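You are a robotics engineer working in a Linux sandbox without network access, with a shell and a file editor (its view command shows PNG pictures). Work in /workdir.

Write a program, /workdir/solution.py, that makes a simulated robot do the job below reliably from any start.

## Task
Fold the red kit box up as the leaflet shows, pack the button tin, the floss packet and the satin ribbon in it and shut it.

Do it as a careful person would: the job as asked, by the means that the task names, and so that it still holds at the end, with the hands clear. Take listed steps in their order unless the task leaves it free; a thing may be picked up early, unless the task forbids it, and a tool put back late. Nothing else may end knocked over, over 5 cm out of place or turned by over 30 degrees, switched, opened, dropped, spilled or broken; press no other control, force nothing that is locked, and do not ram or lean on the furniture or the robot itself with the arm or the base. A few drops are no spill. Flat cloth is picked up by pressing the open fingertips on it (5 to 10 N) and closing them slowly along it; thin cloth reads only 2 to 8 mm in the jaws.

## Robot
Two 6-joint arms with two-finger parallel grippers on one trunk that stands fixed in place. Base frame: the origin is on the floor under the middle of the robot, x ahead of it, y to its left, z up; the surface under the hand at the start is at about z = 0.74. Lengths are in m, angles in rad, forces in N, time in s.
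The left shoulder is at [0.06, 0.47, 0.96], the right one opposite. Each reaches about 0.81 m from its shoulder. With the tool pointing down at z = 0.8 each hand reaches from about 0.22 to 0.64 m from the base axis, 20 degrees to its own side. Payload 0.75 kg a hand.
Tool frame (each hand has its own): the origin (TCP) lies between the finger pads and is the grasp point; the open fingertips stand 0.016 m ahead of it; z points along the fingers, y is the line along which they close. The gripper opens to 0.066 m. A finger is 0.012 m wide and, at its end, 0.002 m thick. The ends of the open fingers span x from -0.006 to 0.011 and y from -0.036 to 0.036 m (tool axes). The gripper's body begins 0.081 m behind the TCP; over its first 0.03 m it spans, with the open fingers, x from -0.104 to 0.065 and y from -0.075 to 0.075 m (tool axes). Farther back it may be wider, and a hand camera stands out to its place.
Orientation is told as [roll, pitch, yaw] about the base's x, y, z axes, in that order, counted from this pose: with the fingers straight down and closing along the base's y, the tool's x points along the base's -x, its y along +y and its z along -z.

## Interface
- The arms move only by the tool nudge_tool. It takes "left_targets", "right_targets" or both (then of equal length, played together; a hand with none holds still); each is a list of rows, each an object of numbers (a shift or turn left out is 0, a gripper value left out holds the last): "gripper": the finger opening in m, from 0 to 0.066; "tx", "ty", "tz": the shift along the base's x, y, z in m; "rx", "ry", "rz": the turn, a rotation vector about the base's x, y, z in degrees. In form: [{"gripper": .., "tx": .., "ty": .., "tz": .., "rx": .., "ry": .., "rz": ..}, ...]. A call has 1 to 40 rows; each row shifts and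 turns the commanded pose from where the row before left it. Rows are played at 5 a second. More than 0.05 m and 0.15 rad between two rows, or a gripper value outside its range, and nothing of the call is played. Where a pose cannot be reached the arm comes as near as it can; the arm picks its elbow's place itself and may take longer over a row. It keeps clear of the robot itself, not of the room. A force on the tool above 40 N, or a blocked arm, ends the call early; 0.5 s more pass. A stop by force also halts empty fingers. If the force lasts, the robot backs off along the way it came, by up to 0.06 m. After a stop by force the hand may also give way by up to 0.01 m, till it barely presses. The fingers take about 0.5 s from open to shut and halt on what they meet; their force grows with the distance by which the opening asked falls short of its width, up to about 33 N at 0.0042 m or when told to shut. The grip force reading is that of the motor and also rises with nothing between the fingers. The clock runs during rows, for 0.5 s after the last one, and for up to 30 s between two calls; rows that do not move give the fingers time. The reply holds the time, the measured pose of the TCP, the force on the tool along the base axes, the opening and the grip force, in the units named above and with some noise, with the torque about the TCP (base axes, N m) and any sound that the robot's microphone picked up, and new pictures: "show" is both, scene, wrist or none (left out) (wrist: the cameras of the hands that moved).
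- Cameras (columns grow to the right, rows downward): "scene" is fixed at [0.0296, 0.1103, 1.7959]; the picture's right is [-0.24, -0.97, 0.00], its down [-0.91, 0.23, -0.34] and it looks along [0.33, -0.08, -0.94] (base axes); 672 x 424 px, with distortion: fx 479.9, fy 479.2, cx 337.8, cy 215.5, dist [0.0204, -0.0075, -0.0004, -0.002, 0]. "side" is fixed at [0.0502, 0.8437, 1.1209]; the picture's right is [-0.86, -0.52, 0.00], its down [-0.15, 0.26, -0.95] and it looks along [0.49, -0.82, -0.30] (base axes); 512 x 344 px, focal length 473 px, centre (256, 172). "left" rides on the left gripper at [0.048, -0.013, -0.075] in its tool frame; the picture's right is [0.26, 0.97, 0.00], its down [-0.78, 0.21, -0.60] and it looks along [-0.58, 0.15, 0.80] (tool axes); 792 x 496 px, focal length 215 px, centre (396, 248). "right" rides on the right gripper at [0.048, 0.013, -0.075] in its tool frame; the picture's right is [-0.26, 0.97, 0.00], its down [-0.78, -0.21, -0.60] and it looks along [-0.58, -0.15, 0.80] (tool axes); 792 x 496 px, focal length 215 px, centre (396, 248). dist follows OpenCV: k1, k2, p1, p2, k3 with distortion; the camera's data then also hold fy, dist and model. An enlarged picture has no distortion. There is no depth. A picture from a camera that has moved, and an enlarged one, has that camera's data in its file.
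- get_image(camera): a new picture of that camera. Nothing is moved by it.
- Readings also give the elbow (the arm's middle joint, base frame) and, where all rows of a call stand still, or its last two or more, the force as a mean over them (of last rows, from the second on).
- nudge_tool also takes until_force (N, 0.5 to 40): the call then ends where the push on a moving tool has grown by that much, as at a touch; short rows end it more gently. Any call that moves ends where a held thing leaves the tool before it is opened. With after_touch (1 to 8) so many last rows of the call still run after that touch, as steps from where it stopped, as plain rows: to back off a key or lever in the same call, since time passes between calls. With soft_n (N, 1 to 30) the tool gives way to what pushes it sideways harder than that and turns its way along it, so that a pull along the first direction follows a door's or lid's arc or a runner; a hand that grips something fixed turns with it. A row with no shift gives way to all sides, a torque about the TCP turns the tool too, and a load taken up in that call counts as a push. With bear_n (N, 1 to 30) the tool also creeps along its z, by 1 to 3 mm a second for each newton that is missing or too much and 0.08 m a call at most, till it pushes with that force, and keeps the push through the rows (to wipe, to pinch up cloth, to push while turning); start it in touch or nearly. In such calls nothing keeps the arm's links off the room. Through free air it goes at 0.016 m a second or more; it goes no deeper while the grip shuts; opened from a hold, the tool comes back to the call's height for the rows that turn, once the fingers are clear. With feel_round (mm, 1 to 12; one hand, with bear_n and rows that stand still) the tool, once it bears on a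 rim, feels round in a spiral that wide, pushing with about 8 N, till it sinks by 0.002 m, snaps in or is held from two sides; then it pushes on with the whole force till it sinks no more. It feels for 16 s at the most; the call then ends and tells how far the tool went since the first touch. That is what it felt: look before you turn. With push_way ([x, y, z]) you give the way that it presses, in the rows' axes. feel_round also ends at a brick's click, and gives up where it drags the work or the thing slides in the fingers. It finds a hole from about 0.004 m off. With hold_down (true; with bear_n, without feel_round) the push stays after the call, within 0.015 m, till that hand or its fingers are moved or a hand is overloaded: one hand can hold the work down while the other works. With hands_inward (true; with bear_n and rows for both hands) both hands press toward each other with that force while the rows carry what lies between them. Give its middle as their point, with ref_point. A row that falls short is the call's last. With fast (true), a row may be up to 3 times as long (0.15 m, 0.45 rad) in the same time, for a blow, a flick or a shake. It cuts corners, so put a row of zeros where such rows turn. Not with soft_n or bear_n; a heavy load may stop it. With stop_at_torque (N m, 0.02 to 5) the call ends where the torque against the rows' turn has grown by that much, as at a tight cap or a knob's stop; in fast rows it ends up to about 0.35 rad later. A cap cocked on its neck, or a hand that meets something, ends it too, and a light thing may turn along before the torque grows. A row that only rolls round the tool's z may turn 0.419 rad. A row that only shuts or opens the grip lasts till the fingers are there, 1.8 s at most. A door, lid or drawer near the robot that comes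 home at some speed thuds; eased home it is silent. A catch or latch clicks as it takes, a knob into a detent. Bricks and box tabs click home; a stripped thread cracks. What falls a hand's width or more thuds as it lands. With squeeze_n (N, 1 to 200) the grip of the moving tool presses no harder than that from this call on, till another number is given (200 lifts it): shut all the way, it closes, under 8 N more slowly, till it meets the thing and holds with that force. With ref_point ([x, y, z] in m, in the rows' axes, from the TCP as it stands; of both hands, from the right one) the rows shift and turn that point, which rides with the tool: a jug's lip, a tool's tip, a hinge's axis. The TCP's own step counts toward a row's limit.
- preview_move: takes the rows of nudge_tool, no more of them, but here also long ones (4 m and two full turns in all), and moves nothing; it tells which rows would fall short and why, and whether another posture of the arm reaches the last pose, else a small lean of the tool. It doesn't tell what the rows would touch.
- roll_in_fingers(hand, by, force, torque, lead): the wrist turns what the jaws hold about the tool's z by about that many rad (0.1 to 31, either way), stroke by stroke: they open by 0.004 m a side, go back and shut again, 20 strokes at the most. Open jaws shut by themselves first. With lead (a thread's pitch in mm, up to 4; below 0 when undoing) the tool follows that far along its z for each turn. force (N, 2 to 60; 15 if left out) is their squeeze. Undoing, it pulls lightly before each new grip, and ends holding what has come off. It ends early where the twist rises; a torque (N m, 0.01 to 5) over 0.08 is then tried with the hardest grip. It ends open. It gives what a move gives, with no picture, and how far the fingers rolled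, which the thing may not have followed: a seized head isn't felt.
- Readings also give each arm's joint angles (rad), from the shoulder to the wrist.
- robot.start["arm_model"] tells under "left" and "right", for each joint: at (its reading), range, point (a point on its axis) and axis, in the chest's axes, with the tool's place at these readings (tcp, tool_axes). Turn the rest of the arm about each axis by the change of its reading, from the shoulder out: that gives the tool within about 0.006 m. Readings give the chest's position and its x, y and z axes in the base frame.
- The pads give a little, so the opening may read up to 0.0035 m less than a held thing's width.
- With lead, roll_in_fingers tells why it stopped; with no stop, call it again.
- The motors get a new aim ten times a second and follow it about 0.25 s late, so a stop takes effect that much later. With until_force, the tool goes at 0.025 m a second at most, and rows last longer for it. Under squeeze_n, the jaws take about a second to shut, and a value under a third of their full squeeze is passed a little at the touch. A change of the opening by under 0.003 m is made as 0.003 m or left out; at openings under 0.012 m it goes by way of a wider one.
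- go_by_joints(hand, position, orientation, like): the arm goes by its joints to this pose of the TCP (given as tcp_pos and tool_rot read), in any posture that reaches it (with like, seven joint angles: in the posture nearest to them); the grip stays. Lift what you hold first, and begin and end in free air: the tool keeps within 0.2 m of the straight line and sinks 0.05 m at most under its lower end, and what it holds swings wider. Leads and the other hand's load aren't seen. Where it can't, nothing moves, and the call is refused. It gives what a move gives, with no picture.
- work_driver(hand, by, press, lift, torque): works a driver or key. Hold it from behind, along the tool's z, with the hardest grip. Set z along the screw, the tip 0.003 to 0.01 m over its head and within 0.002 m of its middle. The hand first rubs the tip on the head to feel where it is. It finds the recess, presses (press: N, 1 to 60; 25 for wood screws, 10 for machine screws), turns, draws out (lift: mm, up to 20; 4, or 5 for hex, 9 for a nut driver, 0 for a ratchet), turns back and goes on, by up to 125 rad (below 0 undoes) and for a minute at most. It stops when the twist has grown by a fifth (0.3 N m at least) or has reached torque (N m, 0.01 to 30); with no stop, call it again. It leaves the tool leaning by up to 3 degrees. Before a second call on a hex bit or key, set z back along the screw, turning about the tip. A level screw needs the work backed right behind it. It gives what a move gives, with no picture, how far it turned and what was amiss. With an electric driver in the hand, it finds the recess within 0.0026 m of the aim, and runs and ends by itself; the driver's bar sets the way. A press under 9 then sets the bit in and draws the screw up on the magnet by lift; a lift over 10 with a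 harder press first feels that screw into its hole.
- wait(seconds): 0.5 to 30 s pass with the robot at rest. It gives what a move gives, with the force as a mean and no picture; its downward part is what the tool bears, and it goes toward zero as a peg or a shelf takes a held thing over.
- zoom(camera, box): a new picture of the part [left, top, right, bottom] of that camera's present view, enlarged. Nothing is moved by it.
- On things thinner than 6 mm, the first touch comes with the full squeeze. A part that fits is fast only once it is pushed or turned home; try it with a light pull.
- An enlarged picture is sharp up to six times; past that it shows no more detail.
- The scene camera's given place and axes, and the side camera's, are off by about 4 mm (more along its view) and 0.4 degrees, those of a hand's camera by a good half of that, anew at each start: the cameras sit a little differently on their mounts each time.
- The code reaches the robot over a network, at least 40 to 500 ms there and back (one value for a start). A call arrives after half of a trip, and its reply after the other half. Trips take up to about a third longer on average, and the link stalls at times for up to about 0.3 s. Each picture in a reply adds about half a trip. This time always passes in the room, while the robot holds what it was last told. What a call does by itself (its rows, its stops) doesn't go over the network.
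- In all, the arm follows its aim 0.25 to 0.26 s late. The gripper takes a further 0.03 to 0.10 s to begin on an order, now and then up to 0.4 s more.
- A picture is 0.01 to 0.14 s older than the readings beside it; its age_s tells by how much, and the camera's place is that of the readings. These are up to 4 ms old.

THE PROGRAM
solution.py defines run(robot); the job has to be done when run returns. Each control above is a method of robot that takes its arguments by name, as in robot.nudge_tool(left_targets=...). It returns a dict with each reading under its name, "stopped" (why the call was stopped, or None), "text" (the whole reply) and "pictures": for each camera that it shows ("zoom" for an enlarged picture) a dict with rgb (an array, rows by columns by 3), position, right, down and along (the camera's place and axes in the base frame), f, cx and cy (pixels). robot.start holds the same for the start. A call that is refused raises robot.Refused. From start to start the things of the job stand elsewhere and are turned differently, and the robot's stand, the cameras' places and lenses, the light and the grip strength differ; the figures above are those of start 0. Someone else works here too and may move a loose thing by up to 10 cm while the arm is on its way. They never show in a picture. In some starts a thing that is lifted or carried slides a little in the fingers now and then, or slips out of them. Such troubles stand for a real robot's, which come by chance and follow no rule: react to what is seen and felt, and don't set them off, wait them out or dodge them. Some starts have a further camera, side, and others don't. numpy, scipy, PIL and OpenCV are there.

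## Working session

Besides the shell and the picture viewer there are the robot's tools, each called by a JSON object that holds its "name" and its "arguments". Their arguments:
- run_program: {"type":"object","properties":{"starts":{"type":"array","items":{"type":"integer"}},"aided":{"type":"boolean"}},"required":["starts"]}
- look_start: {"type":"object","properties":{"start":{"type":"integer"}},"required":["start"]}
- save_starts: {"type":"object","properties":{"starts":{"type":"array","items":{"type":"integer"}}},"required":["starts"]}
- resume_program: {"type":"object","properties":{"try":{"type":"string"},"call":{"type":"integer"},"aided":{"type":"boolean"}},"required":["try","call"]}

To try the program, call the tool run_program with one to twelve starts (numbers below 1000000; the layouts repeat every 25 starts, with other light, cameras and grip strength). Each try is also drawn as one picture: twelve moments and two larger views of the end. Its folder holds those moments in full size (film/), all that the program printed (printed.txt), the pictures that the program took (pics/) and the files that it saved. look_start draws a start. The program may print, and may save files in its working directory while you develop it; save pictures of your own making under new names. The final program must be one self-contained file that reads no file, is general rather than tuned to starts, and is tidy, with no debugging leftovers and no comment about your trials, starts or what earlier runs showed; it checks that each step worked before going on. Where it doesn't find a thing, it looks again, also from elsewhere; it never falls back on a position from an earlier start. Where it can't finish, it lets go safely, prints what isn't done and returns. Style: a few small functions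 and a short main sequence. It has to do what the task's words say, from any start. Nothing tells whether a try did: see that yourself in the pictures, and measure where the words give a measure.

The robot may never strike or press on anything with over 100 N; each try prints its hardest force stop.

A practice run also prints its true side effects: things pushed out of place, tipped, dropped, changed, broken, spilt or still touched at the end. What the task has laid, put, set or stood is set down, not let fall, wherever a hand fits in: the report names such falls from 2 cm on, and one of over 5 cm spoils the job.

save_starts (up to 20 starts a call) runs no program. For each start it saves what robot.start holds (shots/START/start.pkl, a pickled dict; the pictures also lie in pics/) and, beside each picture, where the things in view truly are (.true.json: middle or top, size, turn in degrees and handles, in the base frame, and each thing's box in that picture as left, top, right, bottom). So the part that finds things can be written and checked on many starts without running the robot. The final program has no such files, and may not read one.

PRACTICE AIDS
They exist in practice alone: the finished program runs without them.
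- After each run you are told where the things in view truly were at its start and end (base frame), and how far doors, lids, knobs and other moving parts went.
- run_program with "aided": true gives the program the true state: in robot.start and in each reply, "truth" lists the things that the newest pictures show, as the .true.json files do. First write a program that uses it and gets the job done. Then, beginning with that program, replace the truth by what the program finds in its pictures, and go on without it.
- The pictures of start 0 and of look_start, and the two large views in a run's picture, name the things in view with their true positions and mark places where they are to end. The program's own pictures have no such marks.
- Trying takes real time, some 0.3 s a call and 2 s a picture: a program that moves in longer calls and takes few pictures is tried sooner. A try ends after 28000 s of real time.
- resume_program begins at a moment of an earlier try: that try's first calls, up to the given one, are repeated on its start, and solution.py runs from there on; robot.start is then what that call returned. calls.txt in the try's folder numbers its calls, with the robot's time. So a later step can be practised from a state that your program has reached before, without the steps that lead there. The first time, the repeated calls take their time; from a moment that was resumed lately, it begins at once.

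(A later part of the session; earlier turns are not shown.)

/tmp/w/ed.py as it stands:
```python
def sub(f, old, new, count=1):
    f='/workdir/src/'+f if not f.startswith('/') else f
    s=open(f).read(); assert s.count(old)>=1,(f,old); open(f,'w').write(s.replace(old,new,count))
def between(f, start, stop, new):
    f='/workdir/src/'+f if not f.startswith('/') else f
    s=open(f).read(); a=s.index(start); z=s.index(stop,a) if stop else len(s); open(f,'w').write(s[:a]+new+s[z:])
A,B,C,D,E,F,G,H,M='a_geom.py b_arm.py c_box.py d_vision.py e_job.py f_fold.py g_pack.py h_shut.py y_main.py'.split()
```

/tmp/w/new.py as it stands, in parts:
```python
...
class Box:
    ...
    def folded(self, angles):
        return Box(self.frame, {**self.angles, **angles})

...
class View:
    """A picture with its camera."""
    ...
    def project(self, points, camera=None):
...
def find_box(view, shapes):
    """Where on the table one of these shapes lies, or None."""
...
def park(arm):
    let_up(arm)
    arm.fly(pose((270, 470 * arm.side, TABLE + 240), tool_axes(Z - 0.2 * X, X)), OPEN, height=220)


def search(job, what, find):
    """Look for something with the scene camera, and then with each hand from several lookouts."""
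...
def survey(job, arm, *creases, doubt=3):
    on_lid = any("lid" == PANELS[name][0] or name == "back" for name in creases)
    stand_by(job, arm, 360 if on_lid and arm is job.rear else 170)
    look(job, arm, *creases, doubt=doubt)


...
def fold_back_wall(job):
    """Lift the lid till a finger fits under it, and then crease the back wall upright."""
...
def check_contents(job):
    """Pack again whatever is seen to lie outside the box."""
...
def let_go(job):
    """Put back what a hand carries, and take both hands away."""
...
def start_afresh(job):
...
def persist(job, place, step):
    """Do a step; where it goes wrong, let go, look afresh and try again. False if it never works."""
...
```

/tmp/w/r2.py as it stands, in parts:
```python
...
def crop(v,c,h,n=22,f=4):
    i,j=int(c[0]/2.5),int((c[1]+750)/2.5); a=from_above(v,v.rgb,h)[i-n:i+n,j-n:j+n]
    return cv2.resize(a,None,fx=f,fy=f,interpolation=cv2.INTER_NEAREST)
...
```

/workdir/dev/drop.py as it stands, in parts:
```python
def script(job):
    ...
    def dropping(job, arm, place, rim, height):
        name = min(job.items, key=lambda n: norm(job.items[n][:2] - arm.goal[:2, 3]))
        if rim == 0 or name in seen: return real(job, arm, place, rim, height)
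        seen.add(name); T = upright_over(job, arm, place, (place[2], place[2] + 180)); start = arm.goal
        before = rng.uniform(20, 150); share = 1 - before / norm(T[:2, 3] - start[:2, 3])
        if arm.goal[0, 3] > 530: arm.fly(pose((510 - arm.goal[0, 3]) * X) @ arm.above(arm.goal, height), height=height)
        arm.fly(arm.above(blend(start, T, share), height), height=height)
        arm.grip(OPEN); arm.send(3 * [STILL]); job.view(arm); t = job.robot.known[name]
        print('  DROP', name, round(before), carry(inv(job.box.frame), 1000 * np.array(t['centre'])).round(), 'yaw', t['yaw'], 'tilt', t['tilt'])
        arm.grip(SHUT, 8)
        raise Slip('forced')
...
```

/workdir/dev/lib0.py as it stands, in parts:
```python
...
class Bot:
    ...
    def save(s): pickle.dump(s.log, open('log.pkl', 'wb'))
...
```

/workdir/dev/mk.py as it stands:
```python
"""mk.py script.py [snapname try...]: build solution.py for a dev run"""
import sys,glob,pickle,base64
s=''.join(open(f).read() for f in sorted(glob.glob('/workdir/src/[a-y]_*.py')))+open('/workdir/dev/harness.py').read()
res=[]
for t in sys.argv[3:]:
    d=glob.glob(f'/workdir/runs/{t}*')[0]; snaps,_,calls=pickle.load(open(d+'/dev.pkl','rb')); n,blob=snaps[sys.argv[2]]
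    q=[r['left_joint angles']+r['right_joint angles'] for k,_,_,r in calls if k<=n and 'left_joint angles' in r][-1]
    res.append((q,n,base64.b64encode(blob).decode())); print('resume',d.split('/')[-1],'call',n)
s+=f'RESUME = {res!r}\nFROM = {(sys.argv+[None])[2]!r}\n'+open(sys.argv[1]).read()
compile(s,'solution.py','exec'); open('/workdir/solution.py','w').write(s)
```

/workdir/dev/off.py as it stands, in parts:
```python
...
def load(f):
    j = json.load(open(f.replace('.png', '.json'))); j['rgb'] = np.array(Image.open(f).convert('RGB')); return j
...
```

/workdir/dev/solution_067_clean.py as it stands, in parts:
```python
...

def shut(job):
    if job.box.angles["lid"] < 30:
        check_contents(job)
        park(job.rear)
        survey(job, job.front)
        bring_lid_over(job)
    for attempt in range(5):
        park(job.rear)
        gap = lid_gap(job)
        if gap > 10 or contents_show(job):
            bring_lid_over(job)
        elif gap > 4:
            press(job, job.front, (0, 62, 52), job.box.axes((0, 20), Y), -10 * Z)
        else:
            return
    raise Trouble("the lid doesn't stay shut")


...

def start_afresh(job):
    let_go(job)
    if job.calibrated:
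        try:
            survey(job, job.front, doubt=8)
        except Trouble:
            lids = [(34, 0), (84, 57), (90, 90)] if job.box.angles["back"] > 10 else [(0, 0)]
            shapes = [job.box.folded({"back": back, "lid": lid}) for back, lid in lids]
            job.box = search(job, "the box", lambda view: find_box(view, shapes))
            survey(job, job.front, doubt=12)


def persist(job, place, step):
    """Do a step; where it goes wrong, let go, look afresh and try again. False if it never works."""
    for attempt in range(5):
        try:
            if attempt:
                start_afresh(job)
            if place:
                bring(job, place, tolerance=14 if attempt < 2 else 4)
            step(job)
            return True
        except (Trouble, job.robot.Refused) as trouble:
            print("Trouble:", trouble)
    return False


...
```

```bash
cd /workdir; python3 - <<'E'
import glob,re
from PIL import Image, ImageDraw
M=Image.new('RGB',(4*400,2*300))
for i,s in enumerate([7,5,11,21,1,9,24]):
    f=sorted(glob.glob(f'runs/069_start{s}/pics/*_scene.png'),key=lambda p:int(re.findall(r'/(\d+)_',p)[-1]))[-1]
    import json,numpy as np,sys
    sys.path.insert(0,'/tmp/w'); import new as S
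    p=json.load(open(f[:-4]+'.json')); im=Image.open(f).convert('RGB'); p['rgb']=np.array(im)
    c=S.View(p).project(np.array([400,-40 if s not in(5,9) else 40,760.]))
    im=im.crop((int(c[0])-112,int(c[1])-84,int(c[0])+112,int(c[1])+84)).resize((400,300),Image.LANCZOS)
    ImageDraw.Draw(im).text((4,4),str(s),fill='yellow'); M.paste(im,(i%4*400,i//4*300))
M.save('/tmp/w/d69.png')
E
for s in 24 3; do echo "## $s"; sed -n '/DROP satin/,$p' runs/069_start$s/printed.txt | grep -v '^$' | head -26 | cut -c1-130; done
```

```text
## 24
  DROP satin ribbon 58 [  9. -90.  17.] yaw -115.0 tilt 19
Trouble: forced
  #468 F (397,5,1.4)   
  #471 ribbon None  true [408.6 -81.4 758. ] -115.0 tilt 19 close_in
  #474 ribbon [410. -80.   0.]  true [408.6 -81.4 758. ] -115.0 tilt 19 search
  #477 ribbon [410. -80.   0.]  true [408.6 -81.4 758. ] -115.0 tilt 19 close_in
  #479 ribbon [410. -78.   0.] err [1.4 3.9] true [408.6 -81.4 758. ] -115.0 tilt 19 close_in
  #483 L (395,4,1.3)  a=0.57 
  #484 ribbon [415. -38.   0.]  true [415.3 -36.4 819. ] 155.0 tilt 1 set_down
  #489 ribbon [410. -38.   0.]   set_down
== ribbon #489 t=1313
  #495 F (396,5,1.2)   
  #512 F back 0/1 lid 16/-2 flap 90/61    
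  #529 F back 0/2 lid 0/-2 flap 90/61    
  #546 F back 0/2 lid 16/-2 flap 90/48    
  #563 F back 0/2 lid 0/-2 flap 90/48    
  #580 F back 0/2 lid 16/-2 flap 90/48    
Trouble: the lid doesn't stay shut
  #602 F (401,-21,4.6)   
  #605 F back 0/2 lid 16/-2 flap 90/48    
  #622 F back 88/2 lid 40/-2 flap 90/48    
  #636 F back 0/2 lid 16/-2 flap 90/48    
  #653 F back 0/2 lid 16/-2 flap 90/48    
  #670 F back 0/2 lid 16/-2 flap 90/48    
Trouble: the lid doesn't stay shut
  #692 F (402,-42,6.5)   
## 3
  DROP satin ribbon 149 [  25. -180.   11.] yaw 178.0 tilt 1
Trouble: forced
  #479 F (398,1,0.5)   
  #482 ribbon None  true [ 425.5 -179.3  752. ] 178.0 tilt 1 close_in
  #485 ribbon [ 428. -180.    0.]  true [ 425.5 -179.3  752. ] 178.0 tilt 1 search
  #488 ribbon [ 430. -180.    0.] err [ 4.5 -0.7] true [ 425.5 -179.3  752. ] 178.0 tilt 1 close_in
  #490 ribbon [ 430. -180.    0.] err [ 4.5 -0.7] true [ 425.5 -179.3  752. ] 178.0 tilt 1 close_in
  #494 L (400,1,0.8)  a=0.50 
  #495 ribbon [412. -38.   0.]  true [414.  -36.3 817. ] 88.0 tilt 1 set_down
  #500 ribbon [418. -40.   0.]   set_down
== ribbon #500 t=1312
  #506 F (398,1,0.4)   
  #523 F back 0/2 lid 16/-2 flap 90/63    
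  #540 F back 96/3 lid 81/-2 flap 90/64    
  #555 F back 0/3 lid 16/-2 flap 90/64    
  #572 F back 95/3 lid 83/92 flap 90/88 (407,-12,0.8) ERR [ -0.3 -17.3] 0.1  
== shut #573 t=1603
END (407,-11,0.5) front=90 rim=93 inner=179 back=3 lid=92 flap=88 fs=90 ffe=90 fbe=98 fw=88 ns=90 nfe=90 nbe=96 nw=94 t=1623
  LAST button tin [24. 35. 10.] 0
  LAST floss packet [-34.  26.  10.] 0
  LAST satin ribbon [ 16. -42.  10.] 0
```

View /tmp/w/d69.png

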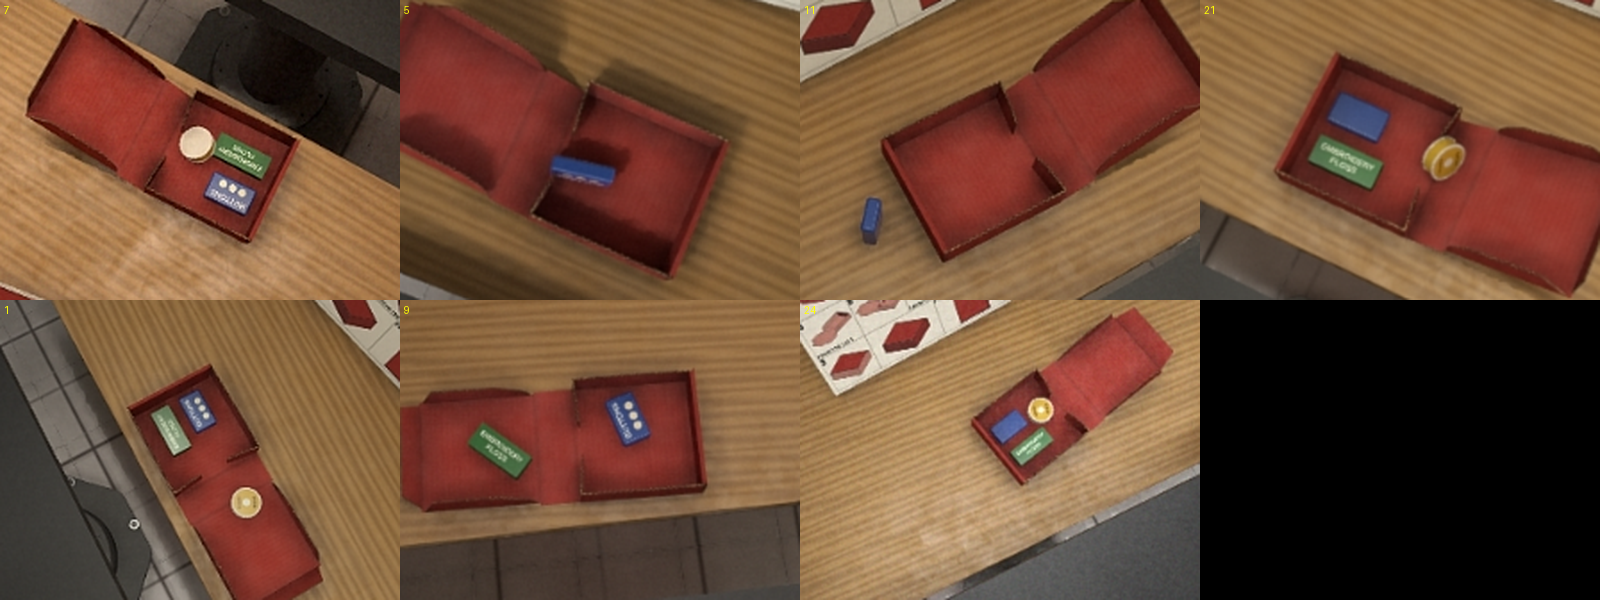

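```bash
cd /workdir; python3 - <<'E'
exec(open('/tmp/w/ed.py').read())
sub(H,'''def shut(job):
    if job.box.angles["lid"] < 30:
        check_contents(job)
        park(job.rear)
''','''def check_back_wall(job):
    """An item that falls on the open lid knocks it flat, and then no finger fits under it."""
    survey(job, job.rear, "back")
    if job.box.angles["back"] < 18:
        fold_back_wall(job)


def shut(job):
    if job.box.angles["lid"] < 30:
        check_contents(job)
        check_back_wall(job)
        park(job.rear)
''')
between(M,'def start_afresh(job):','def persist(','''def find_box_again(job):
    lid_is_up = job.box.angles["back"] > 10
    try:
        survey(job, job.front, doubt=8)
    except Trouble:
        lids = [(0, 0), (34, 0), (84, 57), (90, 90)] if lid_is_up else [(0, 0)]
        shapes = [job.box.folded({"back": back, "lid": lid}) for back, lid in lids]
        job.box = search(job, "the box", lambda view: find_box(view, shapes))
        survey(job, job.front, doubt=12)
    if lid_is_up and job.box.angles["lid"] < 30:
        survey(job, job.rear, "back")


''')
sub(M,'''            if attempt:
                start_afresh(job)
''','''            if attempt:
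                let_go(job)
            if attempt and job.calibrated:
                find_box_again(job)
''')
sub('/workdir/dev/drop.py',"if rim == 0 or name in seen:","if rim == 0 or name in seen or arm is job.front:")
sub('/workdir/dev/drop.py',"rng.uniform(20, 150)","rng.uniform(100, 230)")
E
grep -rn start_afresh src dev/harness.py; python3 dev/mk.py dev/drop.py; diff -r /tmp/w/src_067 src
```

```text
diff -r /tmp/w/src_067/g_pack.py src/g_pack.py
21a22,33
> def over_card(box, places):
>     """Which of these places on the table the box covers."""
>     return (first_hit(panel_frames(box), 1e5 * Z, level(places, 0).reshape(-1, 3))[0] >= 0).reshape(places.shape[:-1])
> 
> 
> def in_the_way(job, name):
>     """Whether an item lies where the folding needs room, or on the card, which would drag it along."""
>     place = job.items[name]
>     footprint = np.mgrid[-0.5:0.5:5j, -0.5:0.5:5j].T * ITEMS[name] @ about_z(np.radians(place[2]))[:2, :2].T
>     return in_work_area(job, place, half_spans(name, place[2])) or over_card(job.box, footprint + place[:2]).any()
> 
> 
171a184
>     bare &= ~over_card(job.box, MAP)
178,180d190
<     def out_of_the_way():
<         return not in_work_area(job, job.items[name], half_spans(name, job.items[name][2]))
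< 
186c196
<     if not out_of_the_way():
---
>     if in_the_way(job, name):
188c198
<         relocate(job, name, out_of_the_way, put)
---
>         relocate(job, name, lambda: not in_the_way(job, name), put)
diff -r /tmp/w/src_067/h_shut.py src/h_shut.py
70a71,77
> def check_back_wall(job):
>     """An item that falls on the open lid knocks it flat, and then no finger fits under it."""
>     survey(job, job.rear, "back")
>     if job.box.angles["back"] < 18:
>         fold_back_wall(job)
> 
> 
73a81
>         check_back_wall(job)
diff -r /tmp/w/src_067/y_main.py src/y_main.py
53,62c53,63
< def start_afresh(job):
<     let_go(job)
<     if job.calibrated:
<         try:
<             survey(job, job.front, doubt=8)
<         except Trouble:
<             lids = [(34, 0), (84, 57), (90, 90)] if job.box.angles["back"] > 10 else [(0, 0)]
<             shapes = [job.box.folded({"back": back, "lid": lid}) for back, lid in lids]
<             job.box = search(job, "the box", lambda view: find_box(view, shapes))
<             survey(job, job.front, doubt=12)
---
> def find_box_again(job):
>     lid_is_up = job.box.angles["back"] > 10
>     try:
>         survey(job, job.front, doubt=8)
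>     except Trouble:
>         lids = [(0, 0), (34, 0), (84, 57), (90, 90)] if lid_is_up else [(0, 0)]
>         shapes = [job.box.folded({"back": back, "lid": lid}) for back, lid in lids]
>         job.box = search(job, "the box", lambda view: find_box(view, shapes))
>         survey(job, job.front, doubt=12)
>     if lid_is_up and job.box.angles["lid"] < 30:
>         survey(job, job.rear, "back")
70c71,73
<                 start_afresh(job)
---
>                 let_go(job)
>             if attempt and job.calibrated:
>                 find_box_again(job)
```

{"name": "run_program", "arguments": {"starts": [1,24,9,5,7,22], "aided": true}}

```text
start 1: the program ran to its end; ended at 2361 s after 746 calls; force stops 0; side effects: none; picture: runs/070_start1/film.png
truly, at the start (base frame, m): red kit box middle [0.461, 0.03, 0.741], turned -174.0 degrees; button tin middle [0.603, 0.357, 0.749], turned 53.0 degrees; red kit box inside top [0.461, 0.029, 0.742], turned -174.0 degrees; floss packet middle [0.401, 0.294, 0.749], turned -65.0 degrees; satin ribbon middle [0.402, -0.429, 0.749], turned -56.0 degrees; red kit box right back ear middle [0.367, -0.09, 0.741], turned to 0.0 degrees (shut 90.0, open 0.0); red kit box right lid wing middle [0.387, -0.2, 0.741], turned to 0.0 degrees (shut 90.0, open 0.0); red kit box right side middle [0.355, 0.019, 0.741], turned to -0.0 degrees (shut 90.0, open 0.0); red kit box back wall middle [0.473, -0.08, 0.741], turned to -0.0 degrees (shut 90.0, open 0.0); red kit box lid middle [0.484, -0.186, 0.741], turned to 0.0 degrees (shut 90.0, open 0.0); red kit box right front ear middle [0.343, 0.13, 0.741], turned to -0.0 degrees (shut 90.0, open 0.0); red kit box lid flap middle [0.495, -0.289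, 0.741], turned to 0.0 degrees (shut 90.0, open 0.0); red kit box inner wall middle [0.444, 0.196, 0.741], turned to -0.0 degrees (shut 90.0, open 0.0); red kit box wall top middle [0.447, 0.169, 0.741], turned to -0.0 degrees (shut 90.0, open 0.0); red kit box front wall middle [0.45, 0.14, 0.741], turned to -0.0 degrees (shut 90.0, open 0.0); red kit box left lid wing middle [0.582, -0.18, 0.741], turned to 0.0 degrees (shut 90.0, open 0.0)
truly, at the end (base frame, m): red kit box middle [0.416, -0.005, 0.741], turned -172.0 degrees; button tin middle [0.443, 0.03, 0.751], turned 98.0 degrees; red kit box inside top [0.416, -0.006, 0.742], turned -172.0 degrees; floss packet middle [0.383, 0.01, 0.751], turned 99.0 degrees; satin ribbon middle [0.439, -0.041, 0.751], turned 36.0 degrees; red kit box lid flap middle [0.458, -0.31, 0.764], turned to 63.7 degrees (shut 90.0, open 0.0); red kit box right lid wing middle [0.371, -0.234, 0.764], turned to 93.1 degrees (shut 90.0, open 0.0); red kit box lid middle [0.446, -0.221, 0.743], turned to -1.6 degrees (shut 90.0, open 0.0); red kit box left lid wing middle [0.524, -0.214, 0.764], turned to 88.6 degrees (shut 90.0, open 0.0)
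truly, parts that move: red kit box right back ear turns from 90 (shut) to 0 (open) degrees: 0 at the start, -20.5 to 162.9 on the way, 96.4 at the end; red kit box right lid wing turns from 90 (shut) to 0 (open) degrees: 0 at the start, 0 to 156.8 on the way, 93.1 at the end; red kit box right side turns from 90 (shut) to 0 (open) degrees: -0 at the start, -0 to 146.4 on the way, 89.4 at the end; red kit box back wall turns from 90 (shut) to 0 (open) degrees: -0 at the start, -0.4 to 86.7 on the way, 2 at the end; red kit box lid turns from 90 (shut) to 0 (open) degrees: 0 at the start, -2.2 to 8.1 on the way, -1.6 at the end; red kit box right front ear turns from 90 (shut) to 0 (open) degrees: -0 at the start, -20.6 to 133.7 on the way, 89.6 at the end; red kit box lid flap turns from 90 (shut) to 0 (open) degrees: 0 at the start, 0 to 109.2 on the way, 63.7 at the end; red kit box inner wall turns from 90 (shut) to 0 (open) degrees: -0 at the start, -0.1 to 104.4 on the way, 86.7 at the end

start 24: the program ran to its end; ended at 2082 s after 748 calls; force stops 0; side effects: none; picture: runs/070_start24/film.png
truly, at the start (base frame, m): red kit box middle [0.364, 0.127, 0.741], turned -151.0 degrees; button tin middle [0.338, 0.31, 0.751], turned 2.0 degrees; red kit box inside top [0.365, 0.126, 0.742], turned -151.0 degrees; floss packet middle [0.292, 0.423, 0.749], turned -30.0 degrees; satin ribbon middle [0.396, -0.279, 0.749], turned -40.0 degrees; red kit box right back ear middle [0.325, -0.021, 0.741], turned to 0.0 degrees (shut 90.0, open 0.0); red kit box right side middle [0.271, 0.074, 0.741], turned to -0.0 degrees (shut 90.0, open 0.0); red kit box back wall middle [0.419, 0.03, 0.741], turned to 0.0 degrees (shut 90.0,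 open 0.0); red kit box right lid wing middle [0.388, -0.114, 0.741], turned to 0.0 degrees (shut 90.0, open 0.0); red kit box inner wall middle [0.282, 0.272, 0.741], turned to -0.0 degrees (shut 90.0, open 0.0); red kit box wall top middle [0.296, 0.248, 0.741], turned to -0.0 degrees (shut 90.0, open 0.0); red kit box left front ear middle [0.403, 0.276, 0.741], turned to -0.0 degrees (shut 90.0, open 0.0); red kit box front wall middle [0.31, 0.223, 0.741], turned to -0.0 degrees (shut 90.0, open 0.0); red kit box right front ear middle [0.217, 0.172, 0.741], turned to -0.0 degrees (shut 90.0, open 0.0); red kit box lid middle [0.471, -0.063, 0.741], turned to 0.0 degrees (shut 90.0, open 0.0); red kit box left back ear middle [0.511, 0.083, 0.741], turned to 0.0 degrees (shut 90.0, open 0.0)
truly, at the end (base frame, m): red kit box middle [0.408, -0.011, 0.741], turned -173.0 degrees; button tin middle [0.433, 0.022, 0.751], turned 97.0 degrees; red kit box inside top [0.408, -0.012, 0.742], turned -173.0 degrees; floss packet middle [0.374, 0.005, 0.751], turned -81.0 degrees; satin ribbon middle [0.431, -0.049, 0.751], turned 178.0 degrees; red kit box lid flap middle [0.446, -0.317, 0.764], turned to 62.0 degrees (shut 90.0, open 0.0); red kit box right lid wing middle [0.359, -0.24, 0.764], turned to 93.6 degrees (shut 90.0, open 0.0); red kit box lid middle [0.434, -0.227, 0.744], turned to -1.6 degrees (shut 90.0, open 0.0); red kit box left lid wing middle [0.511, -0.221, 0.764], turned to 92.3 degrees (shut 90.0, open 0.0); corner post middle [0.32, -0.85, 0.793], turned -90.0 degrees; red kit box right back ear middle [0.364, -0.096, 0.767], turned to 97.0 degrees (shut 90.0, open 0.0)
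truly, parts that move: red kit box right back ear turns from 90 (shut) to 0 (open) degrees: 0 at the start, -26.3 to 164.1 on the way, 97 at the end; red kit box right side turns from 90 (shut) to 0 (open) degrees: -0 at the start, -0 to 148.4 on the way, 89.6 at the end; red kit box back wall turns from 90 (shut) to 0 (open) degrees: 0 at the start, -1.5 to 86 on the way, 2.2 at the end; red kit box right lid wing turns from 90 (shut) to 0 (open) degrees: 0 at the start, 0 to 157.7 on the way, 93.6 at the end; red kit box inner wall turns from 90 (shut) to 0 (open) degrees: -0 at the start, -0.1 to 93.9 on the way, 85.1 at the end; red kit box wall top turns from 90 (shut) to 0 (open) degrees: -0 at the start, -0 to 108.2 on the way, 94.1 at the end; red kit box left front ear turns from 90 (shut) to 0 (open) degrees: -0 at the start, -8.9 to 131.6 on the way, 89.6 at the end; red kit box front wall turns from 90 (shut) to 0 (open) degrees: -0 at the start, -0 to 90.5 on the way, 89.5 at the end

start 9: the program ran to its end; ended at 1774 s after 622 calls; force stops 0; side effects: kit floss was dropped, not set down; floss packet was let fall 12 cm into its place; picture: runs/070_start9/film.png
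truly, at the start (base frame, m): red kit box middle [0.436, -0.056, 0.741], turned 11.0 degrees; button tin middle [0.652, 0.386, 0.749], turned 138.0 degrees; red kit box inside top [0.435, -0.055, 0.742], turned 11.0 degrees; floss packet middle [0.439, 0.378, 0.749], turned 170.0 degrees; satin ribbon middle [0.473, -0.321, 0.749], turned -15.0 degrees; red kit box left side middle [0.33, -0.075, 0.741], turned to 0.0 degrees (shut 90.0, open 0.0); red kit box left front ear middle [0.351, -0.185, 0.741], turned to -0.0 degrees (shut 90.0, open 0.0); red kit box lid middle [0.396, 0.158, 0.741], turned to 0.0 degrees (shut 90.0, open 0.0); red kit box lid flap middle [0.377, 0.259, 0.741], turned to 0.0 degrees (shut 90.0, open 0.0); red kit box front wall middle [0.456, -0.165, 0.741], turned to -0.0 degrees (shut 90.0, open 0.0); red kit box left lid wing middle [0.298, 0.144, 0.741], turned to 0.0 degrees (shut 90.0, open 0.0); red kit box wall top middle [0.461, -0.193, 0.741], turned to -0.0 degrees (shut 90.0, open 0.0); red kit box left back ear middle [0.31, 0.033, 0.741], turned to 0.0 degrees (shut 90.0, open 0.0); red kit box right lid wing middle [0.491, 0.18, 0.741], turned to 0.0 degrees (shut 90.0, open 0.0); red kit box inner wall middle [0.466, -0.22, 0.741], turned to -0.0 degrees (shut 90.0, open 0.0); red kit box back wall middle [0.415, 0.053, 0.741], turned to -0.0 degrees (shut 90.0, open 0.0)
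truly, at the end (base frame, m): red kit box middle [0.382, -0.01, 0.741], turned 5.0 degrees; button tin middle [0.405, 0.022, 0.751], turned -84.0 degrees; red kit box inside top [0.382, -0.009, 0.742], turned 5.0 degrees; floss packet middle [0.385, 0.225, 0.761], turned 129.0 degrees; satin ribbon middle [0.473, -0.321, 0.749], turned -15.0 degrees; red kit box lid flap middle [0.352, 0.298, 0.76], turned to 59.5 degrees (shut 90.0, open 0.0); red kit box left lid wing middle [0.285, 0.203, 0.762], turned to 94.6 degrees (shut 90.0, open 0.0); red kit box lid middle [0.361, 0.206, 0.742], turned to -1.9 degrees (shut 90.0, open 0.0); red kit box right lid wing middle [0.439, 0.218, 0.762], turned to 87.6 degrees (shut 90.0, open 0.0); red kit box left front ear middle [0.338, -0.097, 0.767], turned to 89.6 degrees (shut 90.0, open 0.0); red kit box wall top middle [0.39, -0.092, 0.793], turned to 95.5 degrees (shut 90.0, open 0.0); red kit box back wall middle [0.371, 0.1, 0.742], turned to 1.4 degrees (shut 90.0, open 0.0); red kit box front wall middle [0.39, -0.095, 0.767], turned to 89.5 degrees (shut 90.0, open 0.0)
truly, parts that move: red kit box left side turns from 90 (shut) to 0 (open) degrees: 0 at the start, 0 to 148.7 on the way, 89.7 at the end; red kit box left front ear turns from 90 (shut) to 0 (open) degrees: -0 at the start, -27 to 133.2 on the way, 89.6 at the end; red kit box lid turns from 90 (shut) to 0 (open) degrees: 0 at the start, -3.1 to 8 on the way, -1.9 at the end; red kit box lid flap turns from 90 (shut) to 0 (open) degrees: 0 at the start, 0 to 103.8 on the way, 59.5 at the end; red kit box front wall turns from 90 (shut) to 0 (open) degrees: -0 at the start, -0 to 90.5 on the way, 89.5 at the end; red kit box left lid wing turns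 from 90 (shut) to 0 (open) degrees: 0 at the start, 0 to 159.3 on the way, 94.6 at the end; red kit box wall top turns from 90 (shut) to 0 (open) degrees: -0 at the start, -0 to 111.1 on the way, 95.5 at the end; red kit box left back ear turns from 90 (shut) to 0 (open) degrees: 0 at the start, -26.9 to 162.8 on the way, 96.2 at the end

start 5: the program ran to its end; ended at 1109 s after 413 calls; force stops 0; side effects: kit tin was dropped, not set down; button tin was let fall 19 cm into its place; picture: runs/070_start5/film.png
truly, at the start (base frame, m): red kit box middle [0.452, 0.09, 0.741], turned 4.0 degrees; button tin middle [0.322, 0.495, 0.749], turned 65.0 degrees; red kit box inside top [0.452, 0.091, 0.742], turned 4.0 degrees; floss packet middle [0.47, 0.531, 0.749], turned 169.0 degrees; satin ribbon middle [0.466, -0.221, 0.749], turned 75.0 degrees; red kit box left side middle [0.346, 0.082, 0.741], turned to -0.0 degrees (shut 90.0, open 0.0); red kit box left front ear middle [0.354, -0.029, 0.741], turned to -0.0 degrees (shut 90.0, open 0.0); red kit box left back ear middle [0.338, 0.192, 0.741], turned to 0.0 degrees (shut 90.0, open 0.0); red kit box front wall middle [0.461, -0.02, 0.741], turned to -0.0 degrees (shut 90.0, open 0.0); red kit box wall top middle [0.463, -0.048, 0.741], turned to -0.0 degrees (shut 90.0, open 0.0); red kit box inner wall middle [0.465, -0.076, 0.741], turned to -0.0 degrees (shut 90.0, open 0.0); red kit box back wall middle [0.444, 0.201, 0.741], turned to -0.0 degrees (shut 90.0, open 0.0); red kit box lid flap middle [0.428, 0.41, 0.741], turned to 0.0 degrees (shut 90.0, open 0.0); red kit box lid middle [0.436, 0.307, 0.741], turned to 0.0 degrees (shut 90.0, open 0.0); red kit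 box left lid wing middle [0.338, 0.304, 0.741], turned to 0.0 degrees (shut 90.0, open 0.0); red kit box right side middle [0.559, 0.098, 0.741], turned to -0.0 degrees (shut 90.0, open 0.0)
truly, at the end (base frame, m): red kit box middle [0.4, 0.002, 0.771], turned -1.0 degrees; button tin middle [0.4, 0.136, 0.751], turned 72.0 degrees; red kit box inside top [0.4, 0.004, 0.772], turned -1.0 degrees; floss packet middle [0.47, 0.531, 0.749], turned 169.0 degrees; satin ribbon middle [0.449, -0.401, 0.749], turned 75.0 degrees; red kit box lid flap middle [0.404, 0.306, 0.76], turned to 59.8 degrees (shut 90.0, open 0.0); red kit box left lid wing middle [0.327, 0.219, 0.762], turned to 94.0 degrees (shut 90.0, open 0.0); corner post middle [0.32, -0.75, 0.793], turned -90.0 degrees; red kit box lid middle [0.403, 0.214, 0.741], turned to -0.0 degrees (shut 90.0, open 0.0); corner post middle [0.32, -0.81, 0.793], turned -90.0 degrees; door panel middle [0.436, -0.775, 0.793], turned -90.0 degrees; red kit box right lid wing middle [0.479, 0.217, 0.762], turned to 93.6 degrees (shut 90.0, open 0.0); red kit box left front ear middle [0.347, -0.065, 0.825], turned to 89.6 degrees (shut 90.0, open 0.0); corner post middle [0.32, -0.87, 0.793], turned -90.0 degrees; red kit box left back ear middle [0.347, 0.085, 0.767], turned to 97.6 degrees (shut 90.0, open 0.0)
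truly, parts that move: red kit box left side turns from 90 (shut) to 0 (open) degrees: -0 at the start, -0 to 147.9 on the way, 89.4 at the end; red kit box left front ear turns from 90 (shut) to 0 (open) degrees: -0 at the start, -24.7 to 132.8 on the way, 89.6 at the end; red kit box left back ear turns from 90 (shut) to 0 (open) degrees: 0 at the start, -24.6 to 165.3 on the way, 97.6 at the end; red kit box front wall turns from 90 (shut) to 0 (open) degrees: -0 at the start, -0 to 90.5 on the way, 89.5 at the end; red kit box wall top turns from 90 (shut) to 0 (open) degrees: -0 at the start, -0.1 to 92.8 on the way, 91.5 at the end; red kit box inner wall turns from 90 (shut) to 0 (open) degrees: -0 at the start, -0.1 to 129.5 on the way, 87.7 at the end; red kit box back wall turns from 90 (shut) to 0 (open) degrees: -0 at the start, -1.1 to 87 on the way, 21.1 at the end; red kit box lid flap turns from 90 (shut) to 0 (open) degrees: 0 at the start, 0 to 104.7 on the way, 59.8 at the end

start 7: the program ran to its end; ended at 1722 s after 557 calls; force stops 0; side effects: kit ribbon was dropped, not set down; satin ribbon was let fall 18 cm into its place; picture: runs/070_start7/film.png
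truly, at the start (base frame, m): red kit box middle [0.459, 0.079, 0.741], turned -176.0 degrees; button tin middle [0.623, 0.314, 0.749], turned -178.0 degrees; red kit box inside top [0.459, 0.078, 0.742], turned -176.0 degrees; floss packet middle [0.489, 0.352, 0.749], turned -9.0 degrees; satin ribbon middle [0.565, -0.452, 0.749], turned 145.0 degrees; red kit box right back ear middle [0.361, -0.038, 0.741], turned to 0.0 degrees (shut 90.0, open 0.0); red kit box right lid wing middle [0.378, -0.149, 0.741], turned to 0.0 degrees (shut 90.0, open 0.0); red kit box right front ear middle [0.344, 0.182, 0.741], turned to -0.0 degrees (shut 90.0, open 0.0); red kit box back wall middle [0.467, -0.031, 0.741], turned to -0.0 degrees (shut 90.0, open 0.0); red kit box lid middle [0.475, -0.138, 0.741], turned to 0.0 degrees (shut 90.0, open 0.0); red kit box wall top middle [0.448, 0.218, 0.741], turned to -0.0 degrees (shut 90.0, open 0.0); red kit box front wall middle [0.45, 0.19, 0.741], turned to -0.0 degrees (shut 90.0, open 0.0); red kit box inner wall middle [0.446, 0.246, 0.741], turned to -0.0 degrees (shut 90.0, open 0.0); red kit box right side middle [0.352, 0.071, 0.741], turned to -0.0 degrees (shut 90.0, open 0.0); red kit box lid flap middle [0.483, -0.24, 0.741], turned to 0.0 degrees (shut 90.0, open 0.0); red kit box left lid wing middle [0.573, -0.134, 0.741], turned to 0.0 degrees (shut 90.0, open 0.0)
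truly, at the end (base frame, m): red kit box middle [0.402, 0.012, 0.741], turned -178.0 degrees; button tin middle [0.428, 0.043, 0.751], turned -89.0 degrees; red kit box inside top [0.402, 0.011, 0.742], turned -178.0 degrees; floss packet middle [0.37, 0.032, 0.751], turned -87.0 degrees; satin ribbon middle [0.549, -0.233, 0.749], turned 23.0 degrees; red kit box lid flap middle [0.412, -0.263, 0.862], turned to 62.7 degrees (shut 90.0, open 0.0); red kit box right lid wing middle [0.334, -0.187, 0.823], turned to 95.3 degrees (shut 90.0, open 0.0); red kit box lid middle [0.409, -0.19, 0.803], turned to -1.6 degrees (shut 90.0, open 0.0); red kit box left lid wing middle [0.485, -0.182, 0.823], turned to 94.8 degrees (shut 90.0, open 0.0); red kit box wall top middle [0.399, 0.094, 0.793], turned to 92.8 degrees (shut 90.0, open 0.0); red kit box right front ear middle [0.347, 0.092, 0.767], turned to 89.6 degrees (shut 90.0, open 0.0)
truly, parts that move: red kit box right back ear turns from 90 (shut) to 0 (open) degrees: 0 at the start, -27.2 to 165.5 on the way, 98.1 at the end; red kit box right lid wing turns from 90 (shut) to 0 (open) degrees: 0 at the start, 0 to 160.1 on the way, 95.3 at the end; red kit box right front ear turns from 90 (shut) to 0 (open) degrees: -0 at the start, -27.3 to 133.8 on the way, 89.6 at the end; red kit box back wall turns from 90 (shut) to 0 (open) degrees: -0 at the start, -1.2 to 87.4 on the way, 28.7 at the end; red kit box lid turns from 90 (shut) to 0 (open) degrees: 0 at the start, -1.6 to 8.5 on the way, -1.6 at the end; red kit box wall top turns from 90 (shut) to 0 (open) degrees: -0 at the start, -0 to 119.5 on the way, 92.8 at the end; red kit box front wall turns from 90 (shut) to 0 (open) degrees: -0 at the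 start, -0 to 90.5 on the way, 89.5 at the end; red kit box inner wall turns from 90 (shut) to 0 (open) degrees: -0 at the start, -0.1 to 105.6 on the way, 86.4 at the end

start 22: the program ran to its end; ended at 1154 s after 452 calls; force stops 0; side effects: kit tin was dropped, not set down; button tin was let fall 15 cm into its place; picture: runs/070_start22/film.png
truly, at the start (base frame, m): red kit box middle [0.462, -0.092, 0.741], turned 2.0 degrees; button tin middle [0.551, 0.361, 0.749], turned 149.0 degrees; red kit box inside top [0.462, -0.091, 0.742], turned 2.0 degrees; floss packet middle [0.371, 0.367, 0.749], turned 66.0 degrees; satin ribbon middle [0.541, -0.362, 0.749], turned -40.0 degrees; red kit box left lid wing middle [0.355, 0.125, 0.741], turned to 0.0 degrees (shut 90.0, open 0.0); red kit box lid middle [0.453, 0.125, 0.741], turned to 0.0 degrees (shut 90.0, open 0.0); red kit box left back ear middle [0.351, 0.013, 0.741], turned to 0.0 degrees (shut 90.0, open 0.0); red kit box lid flap middle [0.449, 0.228, 0.741], turned to 0.0 degrees (shut 90.0, open 0.0); red kit box back wall middle [0.457, 0.019, 0.741], turned to -0.0 degrees (shut 90.0, open 0.0); red kit box right lid wing middle [0.551, 0.133, 0.741], turned to 0.0 degrees (shut 90.0, open 0.0); red kit box left side middle [0.355, -0.097, 0.741], turned to -0.0 degrees (shut 90.0, open 0.0); red kit box left front ear middle [0.36, -0.208, 0.741], turned to -0.0 degrees (shut 90.0, open 0.0); red kit box right back ear middle [0.564, 0.022, 0.741], turned to 0.0 degrees (shut 90.0, open 0.0); red kit box front wall middle [0.467, -0.203, 0.741], turned to -0.0 degrees (shut 90.0, open 0.0); red kit box wall top middle [0.468, -0.231, 0.741], turned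 to -0.0 degrees (shut 90.0, open 0.0)
truly, at the end (base frame, m): red kit box middle [0.41, -0.013, 0.76], turned 1.0 degrees; button tin middle [0.409, 0.235, 0.751], turned -129.0 degrees; red kit box inside top [0.41, -0.011, 0.76], turned 1.0 degrees; floss packet middle [0.461, 0.433, 0.749], turned 0.0 degrees; satin ribbon middle [0.541, -0.362, 0.749], turned -40.0 degrees; red kit box lid flap middle [0.405, 0.294, 0.76], turned to 62.3 degrees (shut 90.0, open 0.0); red kit box left lid wing middle [0.33, 0.206, 0.762], turned to 93.6 degrees (shut 90.0, open 0.0); red kit box lid middle [0.406, 0.203, 0.742], turned to -1.6 degrees (shut 90.0, open 0.0); red kit box right lid wing middle [0.483, 0.208, 0.762], turned to 91.4 degrees (shut 90.0, open 0.0); red kit box left front ear middle [0.359, -0.088, 0.803], turned to 89.6 degrees (shut 90.0, open 0.0); red kit box wall top middle [0.411, -0.082, 0.828], turned to 92.5 degrees (shut 90.0, open 0.0); red kit box front wall middle [0.411, -0.09, 0.804], turned to 89.5 degrees (shut 90.0, open 0.0); red kit box inner wall middle [0.411, -0.085, 0.803], turned to 86.7 degrees (shut 90.0, open 0.0); corner post middle [0.42, -0.85, 0.793], turned -90.0 degrees
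truly, parts that move: red kit box left lid wing turns from 90 (shut) to 0 (open) degrees: 0 at the start, 0 to 157.6 on the way, 93.6 at the end; red kit box lid turns from 90 (shut) to 0 (open) degrees: 0 at the start, -2 to 8.1 on the way, -1.6 at the end; red kit box left back ear turns from 90 (shut) to 0 (open) degrees: 0 at the start, -19.8 to 165.8 on the way, 97.6 at the end; red kit box lid flap turns from 90 (shut) to 0 (open) degrees: 0 at the start, 0 to 108.5 on the way, 62.3 at the end; red kit box back wall turns from 90 (shut) to 0 (open) degrees: -0 at the start, -0.8 to 85.8 on the way, 14 at the end; red kit box right lid wing turns from 90 (shut) to 0 (open) degrees: 0 at the start, 0 to 154.2 on the way, 91.4 at the end; red kit box left side turns from 90 (shut) to 0 (open) degrees: -0 at the start, -0 to 146.2 on the way, 89.6 at the end; red kit box left front ear turns from 90 (shut) to 0 (open) degrees: -0 at the start, -19.8 to 130.8 on the way, 89.6 at the end
```

```bash
cd /workdir; for s in 1 24 9 5 7 22; do echo "## $s"; sed -n '/DROP/,$p' runs/070_start$s/printed.txt | grep -v '^$' | sed 's/(the readings.*//; s/  */ /g' | head -$([ $s = 1 ] && echo 26 || echo 15) | cut -c1-110; done
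```

```text
## 1
 DROP satin ribbon 111 [ 17. -118. 19.] yaw 29.0 tilt 17
Trouble: forced
 #389 F (400,6,-0.1) 
 #391 L back 15/17 
 #394 ribbon None true [ 413.7 -105. 760. ] 29.0 tilt 17 close_in
 #397 ribbon [ 415. -102. 0.] err [1.3 2.5] true [ 413.7 -105. 760. ] 29.0 tilt 17 search
 #400 ribbon [ 415. -102. 0.] err [1.3 2.5] true [ 413.7 -105. 760. ] 29.0 tilt 17 close_in
 #402 ribbon [ 415. -102. 0.] err [1.3 2.5] true [ 413.7 -105. 760. ] 29.0 tilt 17 close_in
 #406 L (400,18,0.5) ERR [-1.7 11.7] 0.4 a=0.24 
Trouble: the box isn't where it should be
 #417 F (401,5,0.4) 
 #419 L back -0/0 
 #422 ribbon [ 415. -102. 0.] err [-3.7 -0.5] close_in
 #424 ribbon [ 415. -102. 0.] err [-3.7 -0.5] close_in
 #428 L (401,6,0.4) 
 #429 ribbon [418. -38. 0.] err [-2.7 -3.5] set_down
 #434 ribbon [418. -32. 0.] err [-2.6 -0.5] set_down
== ribbon #434 t=1325
 #439 L back 0/0 
 #443 L back -0/0 
 #452 L back 1/2 
 #461 L back 1/2 
 #470 L back 1/2 
 #479 L back 1/2 
Trouble: the back wall doesn't come up
 #495 F (402,5,1.5) 
## 24
 DROP satin ribbon 137 [ 25. -169. 11.] yaw -100.0 tilt 1
Trouble: forced
 #413 F (399,3,1.0) 
 #415 L back -0/2 
 #418 ribbon None true [ 428.2 -163.2 752. ] -100.0 tilt 1 close_in
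 #421 ribbon [ 430. -165. 0.] err [ 1.8 -1.8] true [ 428.2 -163.2 752. ] -100.0 tilt 1 search
 #424 ribbon [ 430. -162. 0.] true [ 428.2 -163.2 752. ] -100.0 tilt 1 close_in
 #426 ribbon [ 430. -162. 0.] true [ 428.2 -163.2 752. ] -100.0 tilt 1 close_in
 #430 L (399,-2,0.6) 
 #431 ribbon [412. -40. 0.] err [-2.8 -2.7] true [415.3 -37.3 817. ] 171.0 tilt 1 set_down
 #436 ribbon [418. -40. 0.] set_down
== ribbon #436 t=1157
 #441 L back 0/0 
 #445 L back -0/0 
 #454 L back 1/2 
## 9
 DROP button tin 110 [ 246. -396. 8.] yaw 138.0 tilt 0
Trouble: forced
 #386 F (382,-21,-1.1) ERR [-14.9 -16.1] 0.1 a=0.25 
 #391 F (369,-21,-0.8) a=0.58 
 #394 tin None true [641.6 390. 749. ] 138.0 tilt 0 close_in
 #397 tin [581. 154. -0.] err [ -60.8 -235.5] search
 #400 tin [579. 154. -1.] err [ -62.3 -236.1] close_in
 #402 tin [579. 155. -1.] err [ -62.9 -235.4] close_in
 #408 tin [518. 189. 0.] true [518.7 189.7 749. ] -1.0 tilt 180 close_in
 #410 tin [518. 189. 0.] true [518.7 189.7 749. ] -1.0 tilt 180 close_in
 #414 L (373,-21,-0.2) ERR [ -2.4 -12.6] -6.2 a=0.33 
Trouble: the box isn't where it should be
 #425 F (382,-14,0.8) ERR [ 6.9 -5.2] -5.2 a=0.29 
 #430 F (375,-8,6.0) 
 #432 L back 22/24 
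## 5
 DROP button tin 119 [ -2. -139. 10.] yaw 72.0 tilt 0
Trouble: forced
 #362 F (394,12,-1.2) ERR [-6.9 5.4] -0.5 a=0.03 tilt 21
 #367 F (416,12,-0.8) ERR [15.2 5.6] -0.1 a=0.02 tilt 21
Trouble: the box isn't where it should be
 #375 F (409,12,-0.5) ERR [8.5 5.9] 0.2 a=0.02 tilt 21
 #380 F (417,12,-0.8) ERR [15.8 5.5] -0.1 a=0.02 tilt 21
Trouble: the box isn't where it should be
 #388 F (410,13,-0.5) ERR [8.7 6.4] 0.2 a=0.03 tilt 21
 #393 F (416,12,-0.8) ERR [15.6 6. ] -0.1 a=0.02 tilt 21
Trouble: the box isn't where it should be
 #401 F (409,12,-0.5) ERR [8.4 5.9] 0.2 a=0.03 tilt 21
 #406 F (415,12,-0.9) ERR [14.4 5.5] -0.2 a=0.03 tilt 21
Trouble: the box isn't where it should be
GAVE UP tin
## 7
 DROP satin ribbon 219 [ 145. -244. 8.] yaw 23.0 tilt 180
Trouble: forced
 #398 F (399,8,1.0) 
 #400 L back 28/29 (402,11,0.7) ERR [2.7 1.9] -0.2 
 #403 ribbon None true [ 541.2 -238.8 749. ] 23.0 tilt 180 close_in
 #406 ribbon None true [ 541.2 -238.8 749. ] 23.0 tilt 180 search
 #408 ribbon None true [ 541.2 -238.8 749. ] 23.0 tilt 180 search
 #411 ribbon None true [ 541.2 -238.8 749. ] 23.0 tilt 180 search
 #414 ribbon None true [ 541.2 -238.8 749. ] 23.0 tilt 180 search
 #417 ribbon None true [ 541.2 -238.8 749. ] 23.0 tilt 180 search
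 #420 ribbon None true [ 541.2 -238.8 749. ] 23.0 tilt 180 search
 #423 ribbon None true [ 541.2 -238.8 749. ] 23.0 tilt 180 search
 #426 ribbon None true [ 541.2 -238.8 749. ] 23.0 tilt 180 search
 #429 ribbon None true [ 541.2 -238.8 749. ] 23.0 tilt 180 search
Trouble: can't find the satin ribbon
## 22
 DROP button tin 195 [ 5. -242. 10.] yaw -129.0 tilt 0
Trouble: forced
 #376 F (399,-9,0.3) ERR [-7.1 -1.4] -0.3 a=0.05 tilt 17
 #381 F (430,19,0.9) ERR [23.6 26.6] 0.2 a=0.46 tilt 17
 #384 tin None true [405.3 235.8 751. ] -129.0 tilt 0 close_in
 #387 tin [406. 238. 50.] search
 #390 tin [406. 235. 51.] close_in
 #392 tin [406. 234. 51.] close_in
 #396 L (430,19,0.9) ERR [23.9 32.7] 0.0 a=0.01 
Trouble: the box isn't where it should be
 #407 F (423,22,0.7) ERR [17.2 31.1] -0.1 a=0.16 tilt 14
 #412 F (432,24,0.7) ERR [25.5 33. ] -0.1 a=0.13 tilt 14
Trouble: the box isn't where it should be
 #420 F (423,15,0.9) ERR [17. 24.5] 0.1 a=0.43 tilt 14
 #423 tin [407. 238. 51.] close_in
```

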